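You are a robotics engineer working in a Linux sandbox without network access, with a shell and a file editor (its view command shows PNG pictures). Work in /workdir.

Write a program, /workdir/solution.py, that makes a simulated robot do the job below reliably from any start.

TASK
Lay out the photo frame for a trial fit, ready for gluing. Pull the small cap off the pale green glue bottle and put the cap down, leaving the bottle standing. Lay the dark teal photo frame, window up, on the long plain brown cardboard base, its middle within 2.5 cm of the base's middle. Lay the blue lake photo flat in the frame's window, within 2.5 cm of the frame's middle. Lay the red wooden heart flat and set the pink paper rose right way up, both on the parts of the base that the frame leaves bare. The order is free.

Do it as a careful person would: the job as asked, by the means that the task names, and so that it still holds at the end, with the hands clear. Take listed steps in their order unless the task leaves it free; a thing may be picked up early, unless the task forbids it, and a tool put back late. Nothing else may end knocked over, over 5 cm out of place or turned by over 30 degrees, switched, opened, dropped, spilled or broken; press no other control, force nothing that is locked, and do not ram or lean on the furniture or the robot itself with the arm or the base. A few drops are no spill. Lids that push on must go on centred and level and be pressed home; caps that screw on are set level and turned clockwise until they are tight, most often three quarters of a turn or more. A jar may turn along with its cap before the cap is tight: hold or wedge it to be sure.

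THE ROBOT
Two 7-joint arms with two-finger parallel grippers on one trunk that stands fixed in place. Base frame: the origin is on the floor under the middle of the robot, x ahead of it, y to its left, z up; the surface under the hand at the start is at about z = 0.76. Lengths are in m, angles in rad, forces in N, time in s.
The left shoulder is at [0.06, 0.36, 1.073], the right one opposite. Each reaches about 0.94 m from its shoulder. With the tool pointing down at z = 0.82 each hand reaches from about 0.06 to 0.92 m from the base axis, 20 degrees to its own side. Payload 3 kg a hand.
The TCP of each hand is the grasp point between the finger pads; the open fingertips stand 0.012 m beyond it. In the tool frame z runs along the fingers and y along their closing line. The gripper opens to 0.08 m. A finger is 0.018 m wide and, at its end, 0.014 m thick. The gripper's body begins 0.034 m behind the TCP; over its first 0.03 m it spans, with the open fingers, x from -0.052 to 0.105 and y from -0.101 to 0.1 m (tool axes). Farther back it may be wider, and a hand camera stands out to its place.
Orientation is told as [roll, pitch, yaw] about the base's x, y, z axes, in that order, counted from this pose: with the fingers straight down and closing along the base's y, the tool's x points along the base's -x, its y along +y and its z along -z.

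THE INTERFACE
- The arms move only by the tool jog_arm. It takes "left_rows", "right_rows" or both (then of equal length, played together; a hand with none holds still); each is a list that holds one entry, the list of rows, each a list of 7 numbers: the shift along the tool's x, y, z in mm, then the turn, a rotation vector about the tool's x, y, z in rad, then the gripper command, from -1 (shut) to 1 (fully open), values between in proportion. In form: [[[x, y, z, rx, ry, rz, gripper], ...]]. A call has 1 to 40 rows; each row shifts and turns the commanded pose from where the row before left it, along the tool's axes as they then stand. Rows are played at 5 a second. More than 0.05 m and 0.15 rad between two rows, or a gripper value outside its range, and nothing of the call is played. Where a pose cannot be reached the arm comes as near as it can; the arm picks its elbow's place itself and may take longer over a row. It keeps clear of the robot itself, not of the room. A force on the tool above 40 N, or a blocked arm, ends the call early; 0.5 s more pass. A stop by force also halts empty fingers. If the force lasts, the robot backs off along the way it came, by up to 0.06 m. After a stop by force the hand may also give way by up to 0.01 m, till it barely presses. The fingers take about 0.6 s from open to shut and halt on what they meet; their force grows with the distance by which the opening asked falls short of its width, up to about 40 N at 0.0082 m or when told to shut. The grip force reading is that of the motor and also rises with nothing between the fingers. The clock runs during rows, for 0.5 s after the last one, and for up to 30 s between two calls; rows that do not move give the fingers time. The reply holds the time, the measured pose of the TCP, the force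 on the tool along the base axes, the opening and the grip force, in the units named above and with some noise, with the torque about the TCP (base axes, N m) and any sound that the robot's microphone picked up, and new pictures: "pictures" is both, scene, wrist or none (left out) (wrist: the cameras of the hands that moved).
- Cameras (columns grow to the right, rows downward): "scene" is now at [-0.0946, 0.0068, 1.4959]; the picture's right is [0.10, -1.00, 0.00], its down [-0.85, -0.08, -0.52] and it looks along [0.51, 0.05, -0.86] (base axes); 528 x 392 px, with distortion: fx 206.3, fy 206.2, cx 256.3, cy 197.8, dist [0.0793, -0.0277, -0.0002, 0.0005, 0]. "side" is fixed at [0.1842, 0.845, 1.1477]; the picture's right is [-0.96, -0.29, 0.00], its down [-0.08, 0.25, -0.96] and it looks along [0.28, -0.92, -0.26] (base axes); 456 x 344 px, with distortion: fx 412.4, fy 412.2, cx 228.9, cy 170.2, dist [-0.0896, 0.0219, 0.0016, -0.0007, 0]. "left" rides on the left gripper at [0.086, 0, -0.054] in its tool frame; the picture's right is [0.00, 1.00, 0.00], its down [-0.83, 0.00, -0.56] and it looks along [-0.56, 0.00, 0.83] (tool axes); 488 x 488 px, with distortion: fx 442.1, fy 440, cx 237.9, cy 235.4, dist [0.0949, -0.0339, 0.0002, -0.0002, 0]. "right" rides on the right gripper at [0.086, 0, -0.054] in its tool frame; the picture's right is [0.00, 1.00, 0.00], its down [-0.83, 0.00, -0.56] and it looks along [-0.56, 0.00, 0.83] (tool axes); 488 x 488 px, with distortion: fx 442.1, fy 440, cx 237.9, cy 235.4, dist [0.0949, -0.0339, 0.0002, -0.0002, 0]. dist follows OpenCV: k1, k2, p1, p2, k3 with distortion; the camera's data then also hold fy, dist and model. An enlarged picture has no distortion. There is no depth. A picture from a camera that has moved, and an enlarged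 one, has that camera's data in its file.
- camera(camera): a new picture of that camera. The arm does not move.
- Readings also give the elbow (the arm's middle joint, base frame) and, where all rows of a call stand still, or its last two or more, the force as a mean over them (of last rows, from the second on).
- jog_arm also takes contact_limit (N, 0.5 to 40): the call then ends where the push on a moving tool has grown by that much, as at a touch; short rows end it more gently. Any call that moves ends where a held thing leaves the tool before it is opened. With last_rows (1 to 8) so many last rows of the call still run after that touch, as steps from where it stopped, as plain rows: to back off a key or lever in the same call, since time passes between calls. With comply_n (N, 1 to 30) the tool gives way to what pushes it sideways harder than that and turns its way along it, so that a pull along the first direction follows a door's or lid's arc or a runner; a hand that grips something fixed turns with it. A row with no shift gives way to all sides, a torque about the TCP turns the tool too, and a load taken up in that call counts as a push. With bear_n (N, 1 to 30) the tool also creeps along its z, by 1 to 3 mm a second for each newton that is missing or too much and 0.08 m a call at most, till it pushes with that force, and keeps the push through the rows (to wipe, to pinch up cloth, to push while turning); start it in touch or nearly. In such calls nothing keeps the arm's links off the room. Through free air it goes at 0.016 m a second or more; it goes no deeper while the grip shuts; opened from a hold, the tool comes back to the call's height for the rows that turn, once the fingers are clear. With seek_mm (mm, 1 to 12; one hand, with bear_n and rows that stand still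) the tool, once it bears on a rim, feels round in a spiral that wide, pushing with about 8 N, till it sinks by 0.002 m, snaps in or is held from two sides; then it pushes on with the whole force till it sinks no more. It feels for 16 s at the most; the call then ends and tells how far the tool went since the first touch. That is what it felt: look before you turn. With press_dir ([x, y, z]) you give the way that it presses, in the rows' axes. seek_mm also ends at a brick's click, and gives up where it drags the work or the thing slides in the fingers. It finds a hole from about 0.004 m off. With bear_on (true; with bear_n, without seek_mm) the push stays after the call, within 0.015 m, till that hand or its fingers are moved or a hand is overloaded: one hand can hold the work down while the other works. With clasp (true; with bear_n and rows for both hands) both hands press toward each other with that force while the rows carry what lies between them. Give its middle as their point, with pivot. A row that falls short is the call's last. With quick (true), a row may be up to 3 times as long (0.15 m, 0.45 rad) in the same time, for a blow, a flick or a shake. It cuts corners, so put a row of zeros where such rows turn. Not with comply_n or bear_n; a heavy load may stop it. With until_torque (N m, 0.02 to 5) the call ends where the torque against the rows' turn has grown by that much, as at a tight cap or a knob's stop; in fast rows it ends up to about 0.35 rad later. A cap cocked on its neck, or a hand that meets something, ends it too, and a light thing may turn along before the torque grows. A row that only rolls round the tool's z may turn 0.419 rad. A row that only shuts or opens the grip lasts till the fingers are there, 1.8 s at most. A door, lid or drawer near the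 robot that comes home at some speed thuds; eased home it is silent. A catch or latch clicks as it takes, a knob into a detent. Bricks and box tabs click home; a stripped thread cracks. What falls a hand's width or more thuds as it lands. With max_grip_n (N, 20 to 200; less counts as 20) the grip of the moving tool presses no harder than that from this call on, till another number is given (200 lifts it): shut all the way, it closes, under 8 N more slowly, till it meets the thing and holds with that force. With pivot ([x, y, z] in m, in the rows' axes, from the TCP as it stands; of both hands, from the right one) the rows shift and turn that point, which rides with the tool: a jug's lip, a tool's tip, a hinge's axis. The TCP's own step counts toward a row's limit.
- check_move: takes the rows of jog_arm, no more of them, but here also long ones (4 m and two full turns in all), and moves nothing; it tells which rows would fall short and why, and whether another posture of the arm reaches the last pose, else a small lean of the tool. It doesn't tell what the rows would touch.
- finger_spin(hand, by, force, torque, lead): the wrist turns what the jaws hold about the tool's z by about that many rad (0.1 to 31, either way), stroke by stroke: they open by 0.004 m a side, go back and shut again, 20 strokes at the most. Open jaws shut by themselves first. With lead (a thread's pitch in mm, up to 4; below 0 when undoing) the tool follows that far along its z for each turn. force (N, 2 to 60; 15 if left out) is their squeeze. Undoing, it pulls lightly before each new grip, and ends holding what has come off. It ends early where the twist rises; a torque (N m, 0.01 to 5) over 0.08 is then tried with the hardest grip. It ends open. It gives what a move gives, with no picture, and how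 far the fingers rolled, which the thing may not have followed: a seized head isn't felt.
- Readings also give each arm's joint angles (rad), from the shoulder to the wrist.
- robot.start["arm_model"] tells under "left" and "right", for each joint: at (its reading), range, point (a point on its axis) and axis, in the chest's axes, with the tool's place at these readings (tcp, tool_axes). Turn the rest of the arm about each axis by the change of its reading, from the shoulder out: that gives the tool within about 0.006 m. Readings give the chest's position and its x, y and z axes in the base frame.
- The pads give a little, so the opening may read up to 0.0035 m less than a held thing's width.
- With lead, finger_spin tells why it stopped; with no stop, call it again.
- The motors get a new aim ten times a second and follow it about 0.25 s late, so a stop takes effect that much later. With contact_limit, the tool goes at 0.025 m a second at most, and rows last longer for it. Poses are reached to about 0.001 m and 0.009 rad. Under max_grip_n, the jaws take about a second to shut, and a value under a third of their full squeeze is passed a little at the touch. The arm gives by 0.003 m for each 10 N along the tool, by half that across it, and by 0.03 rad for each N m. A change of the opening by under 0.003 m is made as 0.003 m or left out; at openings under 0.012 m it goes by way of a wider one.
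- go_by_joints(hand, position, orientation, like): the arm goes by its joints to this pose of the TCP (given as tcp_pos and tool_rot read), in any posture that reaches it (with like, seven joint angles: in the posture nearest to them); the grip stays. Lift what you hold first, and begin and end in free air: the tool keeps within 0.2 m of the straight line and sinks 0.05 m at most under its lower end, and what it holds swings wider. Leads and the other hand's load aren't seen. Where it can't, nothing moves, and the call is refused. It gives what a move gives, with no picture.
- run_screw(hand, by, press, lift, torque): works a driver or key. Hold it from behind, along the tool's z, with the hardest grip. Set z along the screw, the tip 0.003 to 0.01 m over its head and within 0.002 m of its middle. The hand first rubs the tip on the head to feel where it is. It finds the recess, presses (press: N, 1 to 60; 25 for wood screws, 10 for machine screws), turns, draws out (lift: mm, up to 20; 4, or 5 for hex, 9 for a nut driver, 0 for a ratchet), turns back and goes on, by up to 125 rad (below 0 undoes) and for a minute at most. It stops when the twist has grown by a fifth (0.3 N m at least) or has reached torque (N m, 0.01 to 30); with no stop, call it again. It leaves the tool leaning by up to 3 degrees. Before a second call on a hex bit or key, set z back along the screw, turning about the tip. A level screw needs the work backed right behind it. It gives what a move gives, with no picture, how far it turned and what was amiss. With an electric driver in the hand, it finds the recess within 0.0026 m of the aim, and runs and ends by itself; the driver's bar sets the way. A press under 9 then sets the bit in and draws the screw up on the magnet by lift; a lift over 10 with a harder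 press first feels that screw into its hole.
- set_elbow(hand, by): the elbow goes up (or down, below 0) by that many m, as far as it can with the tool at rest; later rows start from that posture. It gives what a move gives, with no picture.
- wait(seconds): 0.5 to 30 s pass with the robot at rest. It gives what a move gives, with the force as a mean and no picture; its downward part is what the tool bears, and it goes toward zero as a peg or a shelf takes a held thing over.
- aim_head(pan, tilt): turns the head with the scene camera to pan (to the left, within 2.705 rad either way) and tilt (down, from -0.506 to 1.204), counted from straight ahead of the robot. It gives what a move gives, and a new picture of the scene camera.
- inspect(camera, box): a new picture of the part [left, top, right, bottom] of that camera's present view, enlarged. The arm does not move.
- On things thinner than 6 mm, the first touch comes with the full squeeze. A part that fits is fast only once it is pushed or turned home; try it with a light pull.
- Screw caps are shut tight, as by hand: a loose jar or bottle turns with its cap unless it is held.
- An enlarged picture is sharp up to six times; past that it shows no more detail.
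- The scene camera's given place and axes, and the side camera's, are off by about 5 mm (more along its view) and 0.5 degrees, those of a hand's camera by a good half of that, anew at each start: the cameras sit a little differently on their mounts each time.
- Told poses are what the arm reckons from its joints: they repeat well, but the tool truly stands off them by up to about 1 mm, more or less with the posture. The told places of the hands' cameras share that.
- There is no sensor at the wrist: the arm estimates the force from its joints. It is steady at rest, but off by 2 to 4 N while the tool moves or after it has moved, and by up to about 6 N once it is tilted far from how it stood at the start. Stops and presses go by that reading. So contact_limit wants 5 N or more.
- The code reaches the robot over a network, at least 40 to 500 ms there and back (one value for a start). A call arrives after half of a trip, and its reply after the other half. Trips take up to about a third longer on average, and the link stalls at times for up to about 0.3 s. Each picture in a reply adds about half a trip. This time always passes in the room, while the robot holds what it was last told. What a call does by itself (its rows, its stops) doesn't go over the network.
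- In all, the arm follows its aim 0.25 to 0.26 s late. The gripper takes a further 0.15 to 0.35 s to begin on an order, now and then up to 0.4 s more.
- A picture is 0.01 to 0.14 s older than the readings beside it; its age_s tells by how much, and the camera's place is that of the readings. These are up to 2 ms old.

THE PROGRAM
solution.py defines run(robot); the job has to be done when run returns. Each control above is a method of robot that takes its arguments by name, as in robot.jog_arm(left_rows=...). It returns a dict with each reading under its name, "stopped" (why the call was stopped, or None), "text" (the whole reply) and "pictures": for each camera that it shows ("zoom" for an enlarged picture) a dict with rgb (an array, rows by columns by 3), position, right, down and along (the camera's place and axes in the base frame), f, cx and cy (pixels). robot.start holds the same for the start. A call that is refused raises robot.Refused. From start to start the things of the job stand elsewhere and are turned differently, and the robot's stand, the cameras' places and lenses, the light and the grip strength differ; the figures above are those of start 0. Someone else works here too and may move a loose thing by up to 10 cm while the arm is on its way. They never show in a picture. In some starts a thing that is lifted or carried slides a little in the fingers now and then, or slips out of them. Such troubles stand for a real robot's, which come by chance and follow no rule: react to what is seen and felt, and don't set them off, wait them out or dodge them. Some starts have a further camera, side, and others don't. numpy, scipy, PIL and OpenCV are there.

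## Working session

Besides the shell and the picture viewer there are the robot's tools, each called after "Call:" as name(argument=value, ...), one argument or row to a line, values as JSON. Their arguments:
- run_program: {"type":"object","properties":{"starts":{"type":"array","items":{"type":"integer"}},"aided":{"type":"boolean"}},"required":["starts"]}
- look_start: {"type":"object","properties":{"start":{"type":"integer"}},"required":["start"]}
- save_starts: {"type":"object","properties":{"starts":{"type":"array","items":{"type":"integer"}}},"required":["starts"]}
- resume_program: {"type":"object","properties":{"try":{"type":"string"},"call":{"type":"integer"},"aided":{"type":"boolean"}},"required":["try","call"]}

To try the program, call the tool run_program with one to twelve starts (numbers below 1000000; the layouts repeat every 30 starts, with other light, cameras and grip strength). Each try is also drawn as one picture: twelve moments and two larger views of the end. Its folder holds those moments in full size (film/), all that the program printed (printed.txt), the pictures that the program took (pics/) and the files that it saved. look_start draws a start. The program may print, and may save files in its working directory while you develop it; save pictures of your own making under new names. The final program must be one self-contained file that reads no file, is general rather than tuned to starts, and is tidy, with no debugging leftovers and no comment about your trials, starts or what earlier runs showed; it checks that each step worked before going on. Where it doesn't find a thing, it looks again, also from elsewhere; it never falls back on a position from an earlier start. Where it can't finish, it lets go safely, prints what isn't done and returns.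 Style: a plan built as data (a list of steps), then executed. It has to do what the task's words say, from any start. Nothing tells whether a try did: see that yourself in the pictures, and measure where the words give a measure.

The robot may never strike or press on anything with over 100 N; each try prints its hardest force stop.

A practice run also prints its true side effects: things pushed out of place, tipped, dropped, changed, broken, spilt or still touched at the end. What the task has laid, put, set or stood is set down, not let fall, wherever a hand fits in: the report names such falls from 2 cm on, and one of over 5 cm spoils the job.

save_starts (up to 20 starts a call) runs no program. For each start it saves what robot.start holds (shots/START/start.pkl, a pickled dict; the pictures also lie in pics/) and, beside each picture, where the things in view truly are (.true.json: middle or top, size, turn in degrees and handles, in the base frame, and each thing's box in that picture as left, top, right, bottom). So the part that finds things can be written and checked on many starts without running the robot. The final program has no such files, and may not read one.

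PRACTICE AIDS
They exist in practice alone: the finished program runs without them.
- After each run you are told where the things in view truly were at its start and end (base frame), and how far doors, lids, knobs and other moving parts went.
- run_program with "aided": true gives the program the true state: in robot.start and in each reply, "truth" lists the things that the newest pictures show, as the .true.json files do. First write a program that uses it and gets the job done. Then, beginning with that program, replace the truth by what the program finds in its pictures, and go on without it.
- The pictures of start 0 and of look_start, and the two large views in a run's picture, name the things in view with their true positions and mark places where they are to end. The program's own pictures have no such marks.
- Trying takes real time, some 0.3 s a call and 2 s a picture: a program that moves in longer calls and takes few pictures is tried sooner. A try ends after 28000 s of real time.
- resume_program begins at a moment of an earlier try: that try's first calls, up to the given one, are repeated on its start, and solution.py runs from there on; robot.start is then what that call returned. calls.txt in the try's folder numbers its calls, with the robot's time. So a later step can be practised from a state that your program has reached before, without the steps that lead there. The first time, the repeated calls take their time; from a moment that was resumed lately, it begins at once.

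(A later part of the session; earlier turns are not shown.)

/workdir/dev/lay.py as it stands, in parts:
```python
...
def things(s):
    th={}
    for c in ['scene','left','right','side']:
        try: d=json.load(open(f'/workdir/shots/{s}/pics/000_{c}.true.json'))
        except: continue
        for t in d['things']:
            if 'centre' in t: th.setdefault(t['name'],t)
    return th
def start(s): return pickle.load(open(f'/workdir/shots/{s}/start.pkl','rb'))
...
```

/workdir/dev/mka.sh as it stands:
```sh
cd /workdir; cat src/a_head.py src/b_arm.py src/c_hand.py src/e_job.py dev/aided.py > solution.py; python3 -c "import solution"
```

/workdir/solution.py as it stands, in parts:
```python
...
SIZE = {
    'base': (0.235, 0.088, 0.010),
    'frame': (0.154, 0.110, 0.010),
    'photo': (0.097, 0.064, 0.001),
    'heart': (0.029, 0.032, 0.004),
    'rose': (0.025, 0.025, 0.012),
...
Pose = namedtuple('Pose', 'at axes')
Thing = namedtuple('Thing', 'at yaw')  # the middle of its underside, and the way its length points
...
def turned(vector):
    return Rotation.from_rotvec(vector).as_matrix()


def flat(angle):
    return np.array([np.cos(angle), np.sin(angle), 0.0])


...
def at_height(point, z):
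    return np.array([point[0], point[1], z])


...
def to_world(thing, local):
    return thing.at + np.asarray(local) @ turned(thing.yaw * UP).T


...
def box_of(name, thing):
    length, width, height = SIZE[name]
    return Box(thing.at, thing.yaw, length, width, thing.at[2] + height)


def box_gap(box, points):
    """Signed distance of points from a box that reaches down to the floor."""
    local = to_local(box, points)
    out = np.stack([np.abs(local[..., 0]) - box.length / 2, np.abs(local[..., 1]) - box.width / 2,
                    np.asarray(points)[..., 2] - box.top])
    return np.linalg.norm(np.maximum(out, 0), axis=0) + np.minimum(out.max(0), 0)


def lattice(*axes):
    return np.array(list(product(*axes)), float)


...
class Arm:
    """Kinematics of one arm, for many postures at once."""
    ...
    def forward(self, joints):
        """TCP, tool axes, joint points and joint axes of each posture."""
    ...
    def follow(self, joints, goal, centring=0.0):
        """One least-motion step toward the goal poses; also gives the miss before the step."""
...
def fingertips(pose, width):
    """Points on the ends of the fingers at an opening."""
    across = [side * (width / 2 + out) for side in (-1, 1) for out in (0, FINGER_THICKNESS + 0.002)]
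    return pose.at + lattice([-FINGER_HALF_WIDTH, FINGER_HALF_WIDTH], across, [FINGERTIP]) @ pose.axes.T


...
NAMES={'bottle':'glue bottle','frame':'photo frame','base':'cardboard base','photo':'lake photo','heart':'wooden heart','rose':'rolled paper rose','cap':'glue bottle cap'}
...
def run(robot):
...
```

```bash
cd /workdir; head -105 runs/011_start0/printed.txt | cut -c1-170
```

```text
STEP survey 0
  1 t=2.5 jog r n=9 p=[0.4198, -0.4501, 1.1503] F=[1.9, 1.2, -0.7] op=0.08  
  2 t=5.4 jog l n=9 p=[0.4194, 0.45, 1.1496] F=[0.2, -0.8, -1.4] op=0.08  
STEP cal 0
  6 t=13.1 go_ r n=0 p=[0.4649, 0.1004, 1.0002] F=[0.5, 0.2, -1.6] op=0.08  [ 0.    0.02  0.01 -0.   -0.02  0.02  0.01]
  7 t=14.6 jog r n=4 p=[0.4626, 0.1021, 0.9261] F=[0.6, 1.7, 1.8] op=0.08  
 seen frame [0.464 0.041 0.76 ] 0
  9 t=16.5 jog r n=3 p=[0.4631, 0.1019, 0.9997] F=[1.8, 0.5, -1.6] op=0.08  
  10 t=22.6 jog r n=26 p=[0.463, -0.0186, 0.9263] F=[0.2, 1.0, 1.0] op=0.08  
 seen frame [0.464 0.041 0.76 ] 0
STEP hold 0
  12 t=28.1 jog l n=20 p=[0.4735, 0.3546, 0.8699] F=[0.8, 5.1, 3.1] op=0.08  
 seen bottle [0.503 0.26  0.76 ] 143
  14 t=30.3 jog l n=5 p=[0.4797, 0.2981, 0.8337] F=[1.4, 5.4, 2.2] op=0.08  
  15 t=34.0 jog l n=15 p=[0.5028, 0.2602, 0.8286] F=[1.2, 4.0, 2.6] op=0.08  
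  16 t=37.4 jog l n=4 p=[0.5027, 0.2601, 0.8285] F=[1.1, 4.1, 2.7] op=0.0378  
  17 t=40.2 jog l n=10 p=[0.4997, 0.2997, 0.8346] F=[-0.1, 4.8, 1.2] op=0.0378  
  18 t=41.6 jog l n=3 p=[0.5002, 0.2999, 0.8288] F=[0.3, 6.3, 0.7] op=0.0378  
STEP cap 0
  19 t=43.0 jog r n=3 p=[0.463, -0.0201, 0.9998] F=[0.1, 0.9, -1.5] op=0.0347  
  20 t=47.5 go_ r n=0 p=[0.5, 0.2659, 0.9993] F=[-0.8, -1.3, 1.2] op=0.0347  [ 0.   -0.   -0.01 -0.    0.    0.01  0.  ]
  21 t=49.0 jog r n=3 p=[0.5004, 0.2651, 0.936] F=[2.2, 0.2, -1.9] op=0.0347  
 seen bottle [0.5  0.3  0.76] 111
  23 t=51.0 jog r n=4 p=[0.5001, 0.2821, 0.91] F=[0.4, -1.3, 1.8] op=0.0347  
  24 t=53.8 jog r n=10 p=[0.5003, 0.2998, 0.886] F=[-1.1, -0.5, -0.5] op=0.0347  
  25 t=56.5 jog r n=4 p=[0.4996, 0.3008, 0.8862] F=[-0.7, -1.3, -0.9] op=0.0126  
  26 t=59.3 jog r n=10 p=[0.501, 0.2996, 0.9143] F=[0.2, 1.6, -2.1] op=0.0126  
  27 t=61.1 jog r n=5 p=[0.5731, 0.2803, 0.9135] F=[0.5, 0.8, -0.9] op=0.0126  
  28 t=63.1 jog r n=6 p=[0.5713, 0.2809, 0.7972] F=[1.3, -0.2, -0.6] op=0.0126  
  29 t=64.3 jog r n=2 p=[0.5735, 0.2798, 0.785] F=[-0.5, -0.4, 0.6] op=0.0126  
  30 t=66.2 jog r n=4 p=[0.5733, 0.2812, 0.7774] F=[-0.4, -2.0, 2.7] op=0.0126 stopped in row 4 (right hand): the force on the tool changed by as much as was asked; the c
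  31 t=67.1 jog r n=1 p=[0.5733, 0.281, 0.7784] F=[-0.1, -2.2, 1.2] op=0.0126  
  32 t=68.7 jog r n=2 p=[0.5732, 0.2811, 0.7785] F=[-0.2, -2.2, 1.1] op=0.0347  
  33 t=70.3 jog r n=4 p=[0.5727, 0.2805, 0.818] F=[0.3, 0.4, -1.5] op=0.0347  
STEP heart 0
  34 t=72.3 jog r n=6 p=[0.5724, 0.2818, 1.0003] F=[0.5, 0.1, -2.3] op=0.08  
  35 t=75.8 jog r n=12 p=[0.5422, -0.0808, 0.993] F=[1.7, 2.0, -0.3] op=0.08  
 seen base [ 0.542 -0.185  0.76 ] 181
  37 t=79.8 jog r n=11 p=[0.5957, -0.2771, 0.857] F=[0.0, -1.5, 0.8] op=0.08  
 seen heart [ 0.588 -0.29   0.76 ] 14
  39 t=82.2 jog r n=6 p=[0.5899, -0.2927, 0.7891] F=[1.0, 0.7, 1.3] op=0.05  
  40 t=84.5 jog r n=7 p=[0.5905, -0.2924, 0.7726] F=[0.5, 1.9, 1.0] op=0.05 stopped in row 7 (right hand): the force on the tool changed by as much as was asked; the comm
  41 t=85.5 jog r n=1 p=[0.5907, -0.2925, 0.7743] F=[0.3, 2.4, -0.1] op=0.05  
  42 t=88.3 jog r n=4 p=[0.5907, -0.2927, 0.7744] F=[0.2, 2.2, 0.6] op=0.0269  
  43 t=91.2 jog r n=11 p=[0.6316, -0.1869, 0.8078] F=[0.5, 0.8, -0.4] op=0.0269  
  44 t=92.4 jog r n=2 p=[0.6307, -0.1862, 0.7907] F=[1.2, 1.9, 0.5] op=0.0269  
  45 t=94.2 jog r n=4 p=[0.6305, -0.1864, 0.7839] F=[1.5, 0.9, 1.8] op=0.0267 stopped in row 4 (right hand): the force on the tool changed by as much as was asked; the co
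  46 t=95.1 jog r n=1 p=[0.6306, -0.1863, 0.7849] F=[1.4, 0.8, 0.3] op=0.0267  
  47 t=96.5 jog r n=2 p=[0.6306, -0.1864, 0.7849] F=[1.3, 0.8, 0.4] op=0.0407  
  48 t=98.2 jog r n=4 p=[0.6307, -0.1865, 0.8253] F=[0.6, 1.7, -1.5] op=0.0407  
  49 t=100.0 jog r n=5 p=[0.631, -0.1862, 0.9999] F=[0.1, -0.4, -1.8] op=0.0798  
  50 t=102.7 jog r n=8 p=[0.6296, -0.1711, 0.8658] F=[1.6, 1.1, 1.6] op=0.0798  
 seen heart [ 0.628 -0.183  0.77 ] 17
STEP rose 0
  52 t=104.7 jog r n=4 p=[0.6298, -0.1714, 1.0005] F=[0.9, 0.5, -0.2] op=0.0798  
  53 t=106.7 jog r n=5 p=[0.5418, -0.0802, 0.992] F=[1.7, 0.8, 1.5] op=0.0798  
 seen base [ 0.542 -0.185  0.76 ] 181
  55 t=113.4 go_ r n=0 p=[0.3532, -0.3457, 1.0003] F=[0.3, 0.2, -1.9] op=0.0798  [ 0.01  0.01 -0.01 -0.   -0.01  0.01  0.01]
  56 t=115.9 jog r n=5 p=[0.3543, -0.3463, 0.8605] F=[-0.3, 0.2, 0.7] op=0.0798  
 seen rose [ 0.339 -0.341  0.76 ] -19
SETBACK no clear way for the arm
  58 t=117.8 jog r n=3 p=[0.3537, -0.3461, 0.8903] F=[-0.5, 1.4, -2.2] op=0.0798  
STEP rose 1
  59 t=119.4 jog r n=4 p=[0.3536, -0.3459, 0.9999] F=[-0.2, 0.1, -1.7] op=0.0798  
  60 t=123.1 go_ r n=0 p=[0.6477, -0.1847, 1.0007] F=[-0.7, 1.1, 1.1] op=0.0798  [-0.01  0.02  0.02 -0.   -0.02  0.01  0.01]
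  61 t=124.3 jog r n=2 p=[0.6466, -0.1849, 0.9916] F=[0.2, 1.9, 0.2] op=0.0798  
 seen base [ 0.542 -0.185  0.76 ] 181
  63 t=131.4 jog r n=14 p=[0.3543, -0.3378, 0.8598] F=[0.8, -1.0, -0.6] op=0.0798  
 seen rose [ 0.339 -0.341  0.76 ] -19
SETBACK no clear way for the arm
  65 t=133.3 jog r n=3 p=[0.3545, -0.3388, 0.8893] F=[0.4, 1.4, -0.8] op=0.0798  
NOT DONE rose
STEP frame 0
  66 t=134.9 jog r n=4 p=[0.3543, -0.3382, 1.0008] F=[0.5, -0.3, -0.8] op=0.0798  
  67 t=138.1 go_ r n=0 p=[0.6474, -0.1848, 0.9999] F=[-0.3, -2.2, -1.0] op=0.0798  [ 0.02  0.   -0.02 -0.    0.01  0.   -0.01]
  68 t=139.3 jog r n=2 p=[0.6472, -0.1848, 0.9925] F=[0.4, 1.0, 0.5] op=0.0798  
 seen base [ 0.542 -0.185  0.76 ] 181
  70 t=143.0 jog r n=11 p=[0.5235, 0.0395, 0.9253] F=[0.3, 0.4, -0.5] op=0.0798  
 seen frame [0.464 0.041 0.76 ] 0
  72 t=146.1 jog r n=9 p=[0.4645, -0.0037, 0.79] F=[0.8, 0.0, 0.8] op=0.0397  
  73 t=147.9 jog r n=5 p=[0.4636, -0.0042, 0.7779] F=[1.2, 1.7, 1.7] op=0.0397  
  74 t=150.7 jog r n=4 p=[0.4636, -0.0042, 0.778] F=[1.2, 1.6, 1.8] op=0.0187  
  75 t=154.8 jog r n=16 p=[0.4967, -0.1863, 0.8127] F=[-1.6, 0.8, 0.0] op=0.0187  
  76 t=156.1 jog r n=2 p=[0.4968, -0.1857, 0.7958] F=[0.3, -0.6, -0.1] op=0.0187  
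  77 t=157.8 jog r n=4 p=[0.4976, -0.1857, 0.7882] F=[0.3, -1.6, 1.3] op=0.0187 stopped in row 4 (right hand): the force on the tool changed by as much as was asked; the 
  78 t=158.8 jog r n=1 p=[0.4978, -0.1857, 0.7892] F=[0.1, -1.7, -0.4] op=0.0187  
  79 t=160.4 jog r n=2 p=[0.4978, -0.1857, 0.7892] F=[0.0, -1.7, -0.2] op=0.0357  
  80 t=162.0 jog r n=4 p=[0.4969, -0.1858, 0.8285] F=[0.5, 0.1, -2.4] op=0.0357  
  81 t=163.9 jog r n=5 p=[0.4977, -0.1859, 1.0007] F=[0.5, 0.4, -2.8] op=0.0798  
  82 t=166.2 jog r n=5 p=[0.5422, -0.2449, 0.9357] F=[-0.6, -0.2, 0.4] op=0.0798  
 seen frame [ 0.543 -0.186  0.77 ] 270
STEP photo 0
  84 t=167.7 jog r n=2 p=[0.5413, -0.2448, 1.0005] F=[0.8, 1.5, -1.3] op=0.0798  
  85 t=169.3 jog r n=3 p=[0.544, -0.2467, 0.9357] F=[0.6, 0.3, 0.3] op=0.0798  
 seen frame [ 0.543 -0.186  0.77 ] 270
  87 t=171.0 jog r n=2 p=[0.5436, -0.2462, 0.9999] F=[0.9, -0.6, -2.4] op=0.0798  
  88 t=175.0 jog r n=16 p=[0.2573, 0.0192, 0.8886] F=[-0.1, 0.6, 1.3] op=0.0798  
  90 t=177.2 jog r n=4 p=[0.2564, 0.0189, 0.9993] F=[1.2, 0.1, -1.1] op=0.0798  
  91 t=181.4 jog r n=16 p=[0.6381, -0.0567, 0.8894] F=[1.5, 1.2, 0.6] op=0.0798  
 seen photo [ 0.6  -0.06  0.76] 7
  93 t=184.2 jog r n=7 p=[0.6055, -0.0589, 0.785] F=[0.0, 1.4, 0.7] op=0.0235  
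  94 t=186.2 jog r n=9 p=[0.6065, -0.06, 0.7735] F=[0.8, 1.4, 0.6] op=0.0235 stopped in row 6 (right hand): the force on the tool changed by as much as was asked; the com
  95 t=187.4 jog r n=2 p=[0.6062, -0.06, 0.776] F=[0.5, 1.2, -0.8] op=0.0235  
  96 t=188.8 jog r n=6 p=[0.6065, -0.0594, 0.7733] F=[0.8, 0.3, 0.2] op=0.0235 stopped in row 3 (right hand): the force on the tool changed by as much as was asked; the c
  97 t=197.6 jog r n=40 p=[0.2993, 0.011, 0.7734] F=[4.2, -0.1, 5.6] op=0.0235  
```

View /workdir/runs/011_start0/film.png

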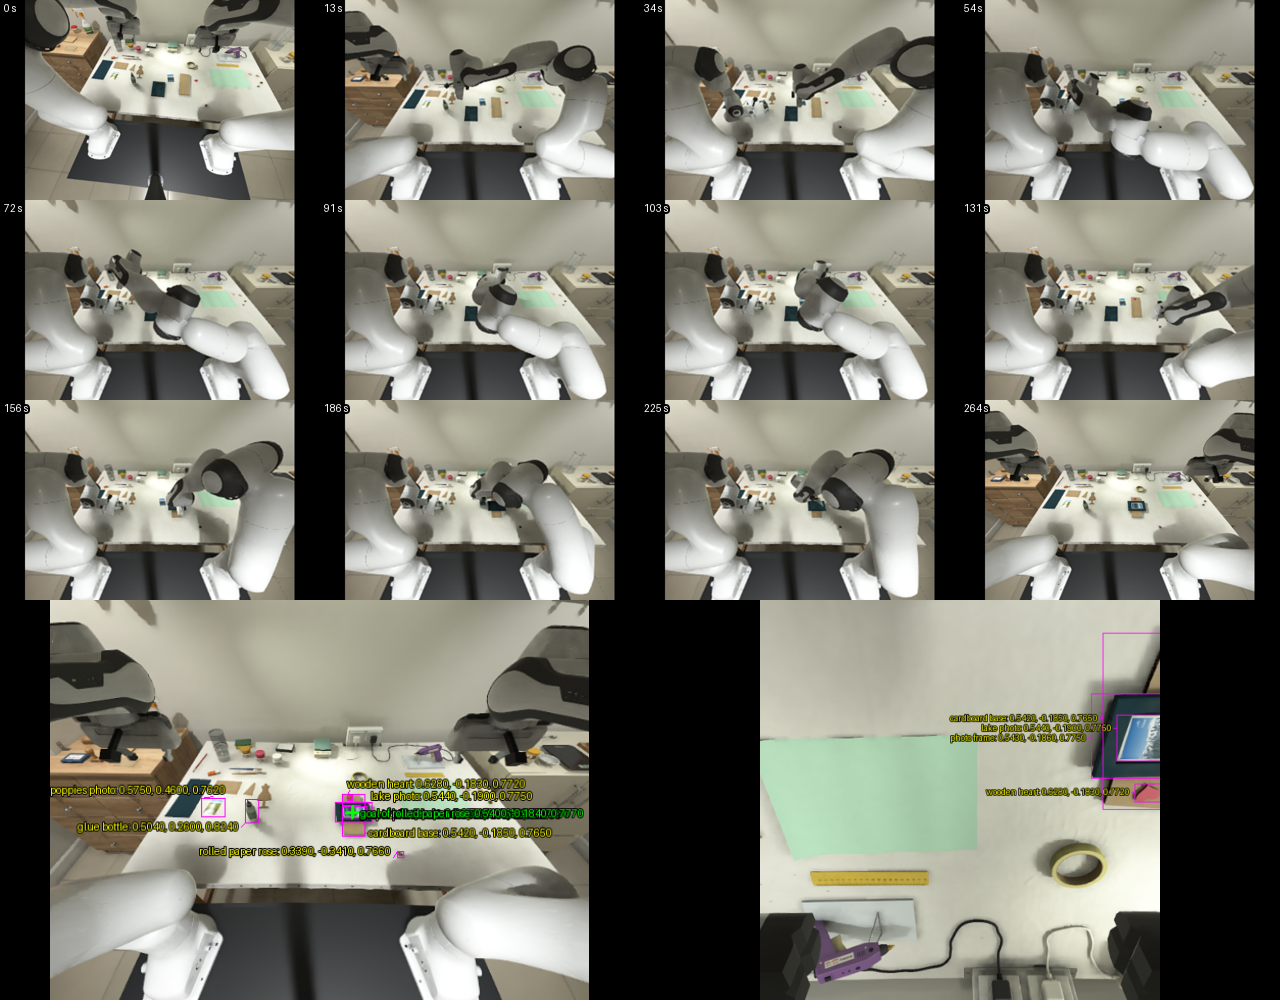

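```bash
cd /workdir; ls -la --time-style=full-iso runs/011_start0 | head -12; sed -n 54,58p runs/011_start0/calls.txt | cut -c1-400; ls -la --time-style=full-iso runs/011_start0/pics | sed -n '4,7p;50,53p'; cat runs/011_start0/pics/057_right.json
```

```text
total 10008
drwxr-xr-x  4 agent agent    4096 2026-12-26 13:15:39.322696459 +0000 .
drwxr-xr-x 11 agent agent    4096 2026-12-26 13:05:27.630670658 +0000 ..
-rw-r--r--  1 agent agent    2402 1970-01-01 00:00:00.000000000 +0000 calls.txt
drwxr-xr-x  2 agent agent    4096 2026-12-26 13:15:39.266696456 +0000 film
-rw-r--r--  1 agent agent 1236356 1970-01-01 00:00:00.000000000 +0000 film.png
drwxr-xr-x  2 agent agent    4096 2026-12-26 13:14:34.070304122 +0000 pics
-rw-r--r--  1 agent agent   10656 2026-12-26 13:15:00.950694840 +0000 printed.txt
-rw-r--r--  1 agent agent 8930942 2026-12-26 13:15:00.958694840 +0000 shots.pkl
-rw-r--r--  1 agent agent   43738 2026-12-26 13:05:27.635769932 +0000 solution.py
54 107.0 s camera
55 113.4 s go_by_joints
56 115.9 s jog_arm
57 116.2 s camera
58 117.8 s jog_arm
-rw-r--r-- 1 agent agent    272 1970-01-01 00:00:00.000000000 +0000 000_left.json
-rw-r--r-- 1 agent agent 263766 1970-01-01 00:00:00.000000000 +0000 000_left.png
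-rw-r--r-- 1 agent agent    275 1970-01-01 00:00:00.000000000 +0000 000_right.json
-rw-r--r-- 1 agent agent 371296 1970-01-01 00:00:00.000000000 +0000 000_right.png
-rw-r--r-- 1 agent agent    281 1970-01-01 00:00:00.000000000 +0000 116_right.json
-rw-r--r-- 1 agent agent 367188 1970-01-01 00:00:00.000000000 +0000 116_right.png
-rw-r--r-- 1 agent agent    278 1970-01-01 00:00:00.000000000 +0000 128_right.json
-rw-r--r-- 1 agent agent 358831 1970-01-01 00:00:00.000000000 +0000 128_right.pngcat: runs/011_start0/pics/057_right.json: No such file or directory
```

```bash
cd /workdir/dev; cat > mock.py <<'EOF'
"""Kinematic stand-in for the robot: only for checking routes offline."""
import sys,time,io,contextlib,importlib.util,numpy as np
sys.path.insert(0,'/workdir/dev'); import lay
spec=importlib.util.spec_from_file_location('S',sys.argv[1]); S=importlib.util.module_from_spec(spec); spec.loader.exec_module(S)
from scipy.spatial.transform import Rotation as Rot
DEG=S.DEG
class Mock:
    Refused=RuntimeError
    def __init__(m,s,jit=0):
        st=lay.start(s%30); th=lay.things(s%30); rng=np.random.default_rng(s)
        m.T={k:S.Thing(S.at_height(th[n]['centre'],0.76),(th[n].get('yaw',-83)+90)*DEG) for k,n in S.NAMES.items() if k!='cap'}
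        m.edge=m.T['photo'].at[0]-0.38
        if s>=30:
            k=['base','heart','rose','frame','bottle'][(s//30-1)%5]
            for _ in range(200):
                t=S.Thing(m.T[k].at+rng.uniform(0.04,0.1)*S.flat(rng.uniform(0,7)),m.T[k].yaw+rng.uniform(-.5,.5))
                P=S.to_world(t,S.lattice(np.linspace(-.5,.5,7),np.linspace(-.5,.5,5),[0])*S.SIZE[k])*[1,1,0]
                if P[:,0].min()>m.edge+0.01 and all(S.box_gap(S.box_of(o,m.T[o]),P).min()>0.015 for o in m.T if o!=k) and t.at[0]<0.92: m.T[k]=t; break
        m.arm={h:S.Arm(st['arm_model'][h],np.array(st['chest position'])) for h in('left','right')}
        m.q={h:np.array(st[h+'_joint angles']) for h in m.arm}; m.op={h:0.08 for h in m.arm}; m.held={h:None for h in m.arm}
        m.t=0; m.calls=0; m.pic=st['pictures']; m.swings=0; m.minlim=9; m.npic=0
        m.start={**st,**m.rep()}
    def pose(m,h):
        a,R=m.arm[h].forward(m.q[h][None])[:2]; return S.Pose(a[0],R[0])
    def rep(m,stop=None):
        r={'t':round(m.t,1),'stopped':stop}
        for h in m.arm:
            p=m.pose(h); r[h+'_tcp_pos']=np.round(p.at,4).tolist(); r[h+'_tool_rot']=Rot.from_matrix(p.axes@S.TOOL_AT_REST).as_euler('xyz').tolist()
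            r[h+'_joint angles']=m.q[h].tolist(); r[h+'_opening']=m.op[h]; r[h+'_contact_force']=[0,0,0]; r[h+'_grip_force']=20
        S.true_thing=lambda n: m.T.get(n)
        return r
    def support(m,p,skip=None):
        z=0.76
        for k in('base','frame'):
            if k!=skip and S.box_gap(S.box_of(k,m.T[k]),p*[1,1,0])<0: z=max(z,m.T[k].at[2]+(0.01 if k=='base' else 0.004))
        return z
    def jog_arm(m,**a):
        h='left' if 'left_rows' in a else 'right'; rows=a[h+'_rows'][0]; p=m.pose(h); m.calls+=1; m.t+=0.8; stop=None
        assert len(rows)<=40
        for r in rows:
            assert np.linalg.norm(r[:3])<=50 and np.linalg.norm(r[3:6])<=0.15
            old=p; p=S.Pose(p.at+p.axes@r[:3]/1000,p.axes@S.turned(r[3:6])); m.t+=max(0.2,np.linalg.norm(r[:3])/25 if 'contact_limit' in a else 0)
            q=m.q[h][None]
            for _ in range(4): q,_m=m.arm[h].follow(q,S.Pose(p.at[None],p.axes[None]))
            m.q[h]=q[0]; m.minlim=min(m.minlim,np.minimum(q-m.arm[h].low,m.arm[h].high-q).min())
            k=m.held[h] or ('photo' if 'bear_n' in a else None)
            if k:
                d=p.axes@old.axes.T; m.T[k]=S.Thing(p.at+d@(m.T[k].at-old.at),m.T[k].yaw+Rot.from_matrix(d).as_rotvec()[2])
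            w=(r[6]+1)*0.04
            if w<1e-6 and not m.held[h]:
                k=min(m.T,key=lambda k:np.linalg.norm(m.T[k].at+[0,0,0.06*(k=='bottle')]-p.at)-{'frame':.04,'photo':.04,'base':-1}.get(k,0))
                if k=='bottle' and h=='right': k='cap'; m.T[k]=S.Thing(m.T['bottle'].at+[0,0,.109],0)
                m.held[h]=k; m.op[h]={'cap':.0126,'bottle':.038,'heart':.027,'rose':.024,'frame':.0187,'photo':.0017}[k]; m.t+=2
            elif w>1e-6:
                k=m.held[h]; m.op[h]=w; m.held[h]=None
                if k=='photo': m.T[k]=S.Thing(m.T['frame'].at+[0,0,.004],m.T['frame'].yaw)
                elif k: m.T[k]=m.T[k]._replace(at=S.at_height(m.T[k].at,m.support(m.T[k].at,k)))
            if 'contact_limit' in a:
                k=m.held[h]; low=m.T[k].at if k else min(S.fingertips(p,m.op[h]),key=lambda v:v[2])
                if low[2]<m.support(m.T[k].at if k else p.at,k)+0.0005 and p.at[0]>m.edge: stop='force'; break
        return m.rep(stop)
    def go_by_joints(m,hand,position,orientation,like):
        m.t+=1.5+np.abs(m.q[hand]-like).max(); m.q[hand]=np.array(like); m.calls+=1; m.swings+=1; return m.rep()
    def camera(m,camera): m.calls+=1; m.npic+=1; return {**m.rep(),'pictures':m.pic}
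    def aim_head(m,**a): return m.camera('scene')
    def inspect(m,**a): return m.camera('scene')
class Quiet(S.Spy):
    def __getattr__(s,k):
        def call(**a):
            rep=getattr(s.r,k)(**a)
            if k in('jog_arm','go_by_joints'):
                h=a.get('hand') or ('left' if 'left_rows' in a else 'right'); print(' ',k,h,rep['t'],rep[h+'_tcp_pos'],np.round(rep[h+'_joint angles'],2),rep['stopped'] or '')
            return rep
        return call
S.Spy=Quiet
import os; os.chdir('/tmp')
for s in eval(sys.argv[2]):
    m=Mock(s); t0=time.time(); f=io.StringIO()
    with contextlib.redirect_stdout(f): S.run(m)
    out=f.getvalue(); step=''; bad=[]
    for l in out.splitlines():
        if l.startswith('STEP'): step=l
        if l.startswith(('SETBACK','NOT DONE')): bad.append(step[5:]+': '+l)
    if len(sys.argv)>3: print(out)
    print(s,f'sim {m.t:.0f}s calls {m.calls} pics {m.npic} swings {m.swings} lim {m.minlim:.2f} cpu {time.time()-t0:.0f}s',bad or '',flush=True)
EOF
OMP_NUM_THREADS=1 python3 mock.py ../solution.py '[0]' v | grep -A12 'STEP rose 0' | cut -c1-150
```

```text
Traceback (most recent call last):
  File "/workdir/dev/mock.py", line 79, in <module>
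    with contextlib.redirect_stdout(f): S.run(m)
                                        ~~~~~^^^
  File "/workdir/dev/../solution.py", line 905, in run
    try: act()
         ~~~^^
  File "/workdir/dev/../solution.py", line 806, in lay_photo
    self.dump('stood')
    ~~~~~~~~~^^^^^^^^^
  File "/workdir/dev/../solution.py", line 892, in a_dump
    print(' dump',tag,TRUTH['lake photo']['own_corners'])
                      ~~~~~^^^^^^^^^^^^^^
KeyError: 'lake photo'
```

```bash
cd /workdir/dev; sed -i "s/print(' dump',tag,TRUTH\['lake photo'\]\['own_corners'\])/print(' dump',tag,TRUTH.get('lake photo',{}).get('own_corners'))/" aided.py; sh mka.sh; OMP_NUM_THREADS=1 python3 mock.py ../solution.py '[0]' v | grep -A9 'STEP rose 0' | cut -c1-150; (OMP_NUM_THREADS=1 python3 mock.py ../solution.py 'range(0,30,2)' > /tmp/a.txt &  OMP_NUM_THREADS=1 python3 mock.py ../solution.py 'range(1,30,2)' > /tmp/b.txt; wait); sort -n /tmp/a.txt /tmp/b.txt | cut -c1-220
```

```text
STEP rose 0
  jog_arm right 97.7 [0.6425, -0.1872, 1.0] [-0.74  0.54  1.16  1.91 -0.56  1.08 -1.96] 
  jog_arm right 99.1 [0.6332, -0.2376, 0.9922] [-0.89  0.49  1.2   2.   -0.54  1.02 -2.05] 
 seen base [ 0.542 -0.185  0.76 ] 181
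  jog_arm right 102.5 [0.3505, -0.331, 0.8608] [-2.01  0.74  1.76  2.96 -1.2   0.79 -2.97] 
 seen rose [ 0.339 -0.341  0.76 ] -19
  jog_arm right 104.5 [0.339, -0.341, 0.789] [-1.63  0.61  1.25  2.9  -1.54  0.57 -2.77] 
  jog_arm right 106.5 [0.339, -0.341, 0.7718] [-1.54  0.66  1.13  2.87 -1.64  0.59 -2.71] force
  jog_arm right 107.5 [0.339, -0.341, 0.7733] [-1.54  0.66  1.14  2.87 -1.63  0.59 -2.71] 
  jog_arm right 111.1 [0.339, -0.341, 0.7733] [-1.54  0.66  1.14  2.87 -1.63  0.59 -2.71] 
0 sim 247s calls 133 pics 25 swings 4 lim 0.07 cpu 7s 
1 sim 266s calls 134 pics 25 swings 5 lim 0.05 cpu 7s 
2 sim 271s calls 134 pics 25 swings 3 lim 0.31 cpu 8s 
3 sim 257s calls 132 pics 25 swings 3 lim 0.03 cpu 8s 
4 sim 267s calls 132 pics 25 swings 3 lim 0.17 cpu 7s 
5 sim 253s calls 132 pics 25 swings 3 lim 0.28 cpu 9s 
6 sim 254s calls 133 pics 25 swings 4 lim 0.30 cpu 8s 
7 sim 251s calls 131 pics 25 swings 2 lim 0.32 cpu 8s 
8 sim 258s calls 132 pics 25 swings 3 lim 0.29 cpu 6s 
9 sim 263s calls 133 pics 25 swings 4 lim 0.27 cpu 7s 
10 sim 260s calls 135 pics 25 swings 6 lim 0.00 cpu 7s 
11 sim 263s calls 134 pics 25 swings 3 lim 0.28 cpu 8s 
12 sim 265s calls 135 pics 25 swings 4 lim 0.27 cpu 7s 
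13 sim 252s calls 134 pics 25 swings 5 lim 0.22 cpu 8s 
14 sim 256s calls 133 pics 25 swings 4 lim 0.27 cpu 7s 
15 sim 268s calls 135 pics 25 swings 4 lim 0.00 cpu 8s 
16 sim 264s calls 133 pics 25 swings 4 lim 0.00 cpu 8s 
17 sim 269s calls 134 pics 25 swings 3 lim 0.25 cpu 9s 
18 sim 275s calls 134 pics 25 swings 5 lim 0.00 cpu 8s 
19 sim 265s calls 133 pics 25 swings 4 lim 0.00 cpu 7s 
20 sim 263s calls 132 pics 25 swings 3 lim 0.00 cpu 9s 
21 sim 254s calls 131 pics 25 swings 2 lim 0.16 cpu 9s 
22 sim 265s calls 133 pics 25 swings 4 lim 0.32 cpu 7s 
23 sim 254s calls 134 pics 25 swings 5 lim 0.10 cpu 6s 
24 sim 260s calls 134 pics 25 swings 5 lim 0.23 cpu 7s 
25 sim 255s calls 134 pics 25 swings 5 lim 0.25 cpu 7s 
26 sim 255s calls 132 pics 25 swings 3 lim 0.21 cpu 7s 
27 sim 263s calls 134 pics 25 swings 5 lim 0.00 cpu 8s 
28 sim 260s calls 130 pics 25 swings 1 lim 0.00 cpu 7s 
29 sim 261s calls 134 pics 25 swings 5 lim 0.10 cpu 7s 
```

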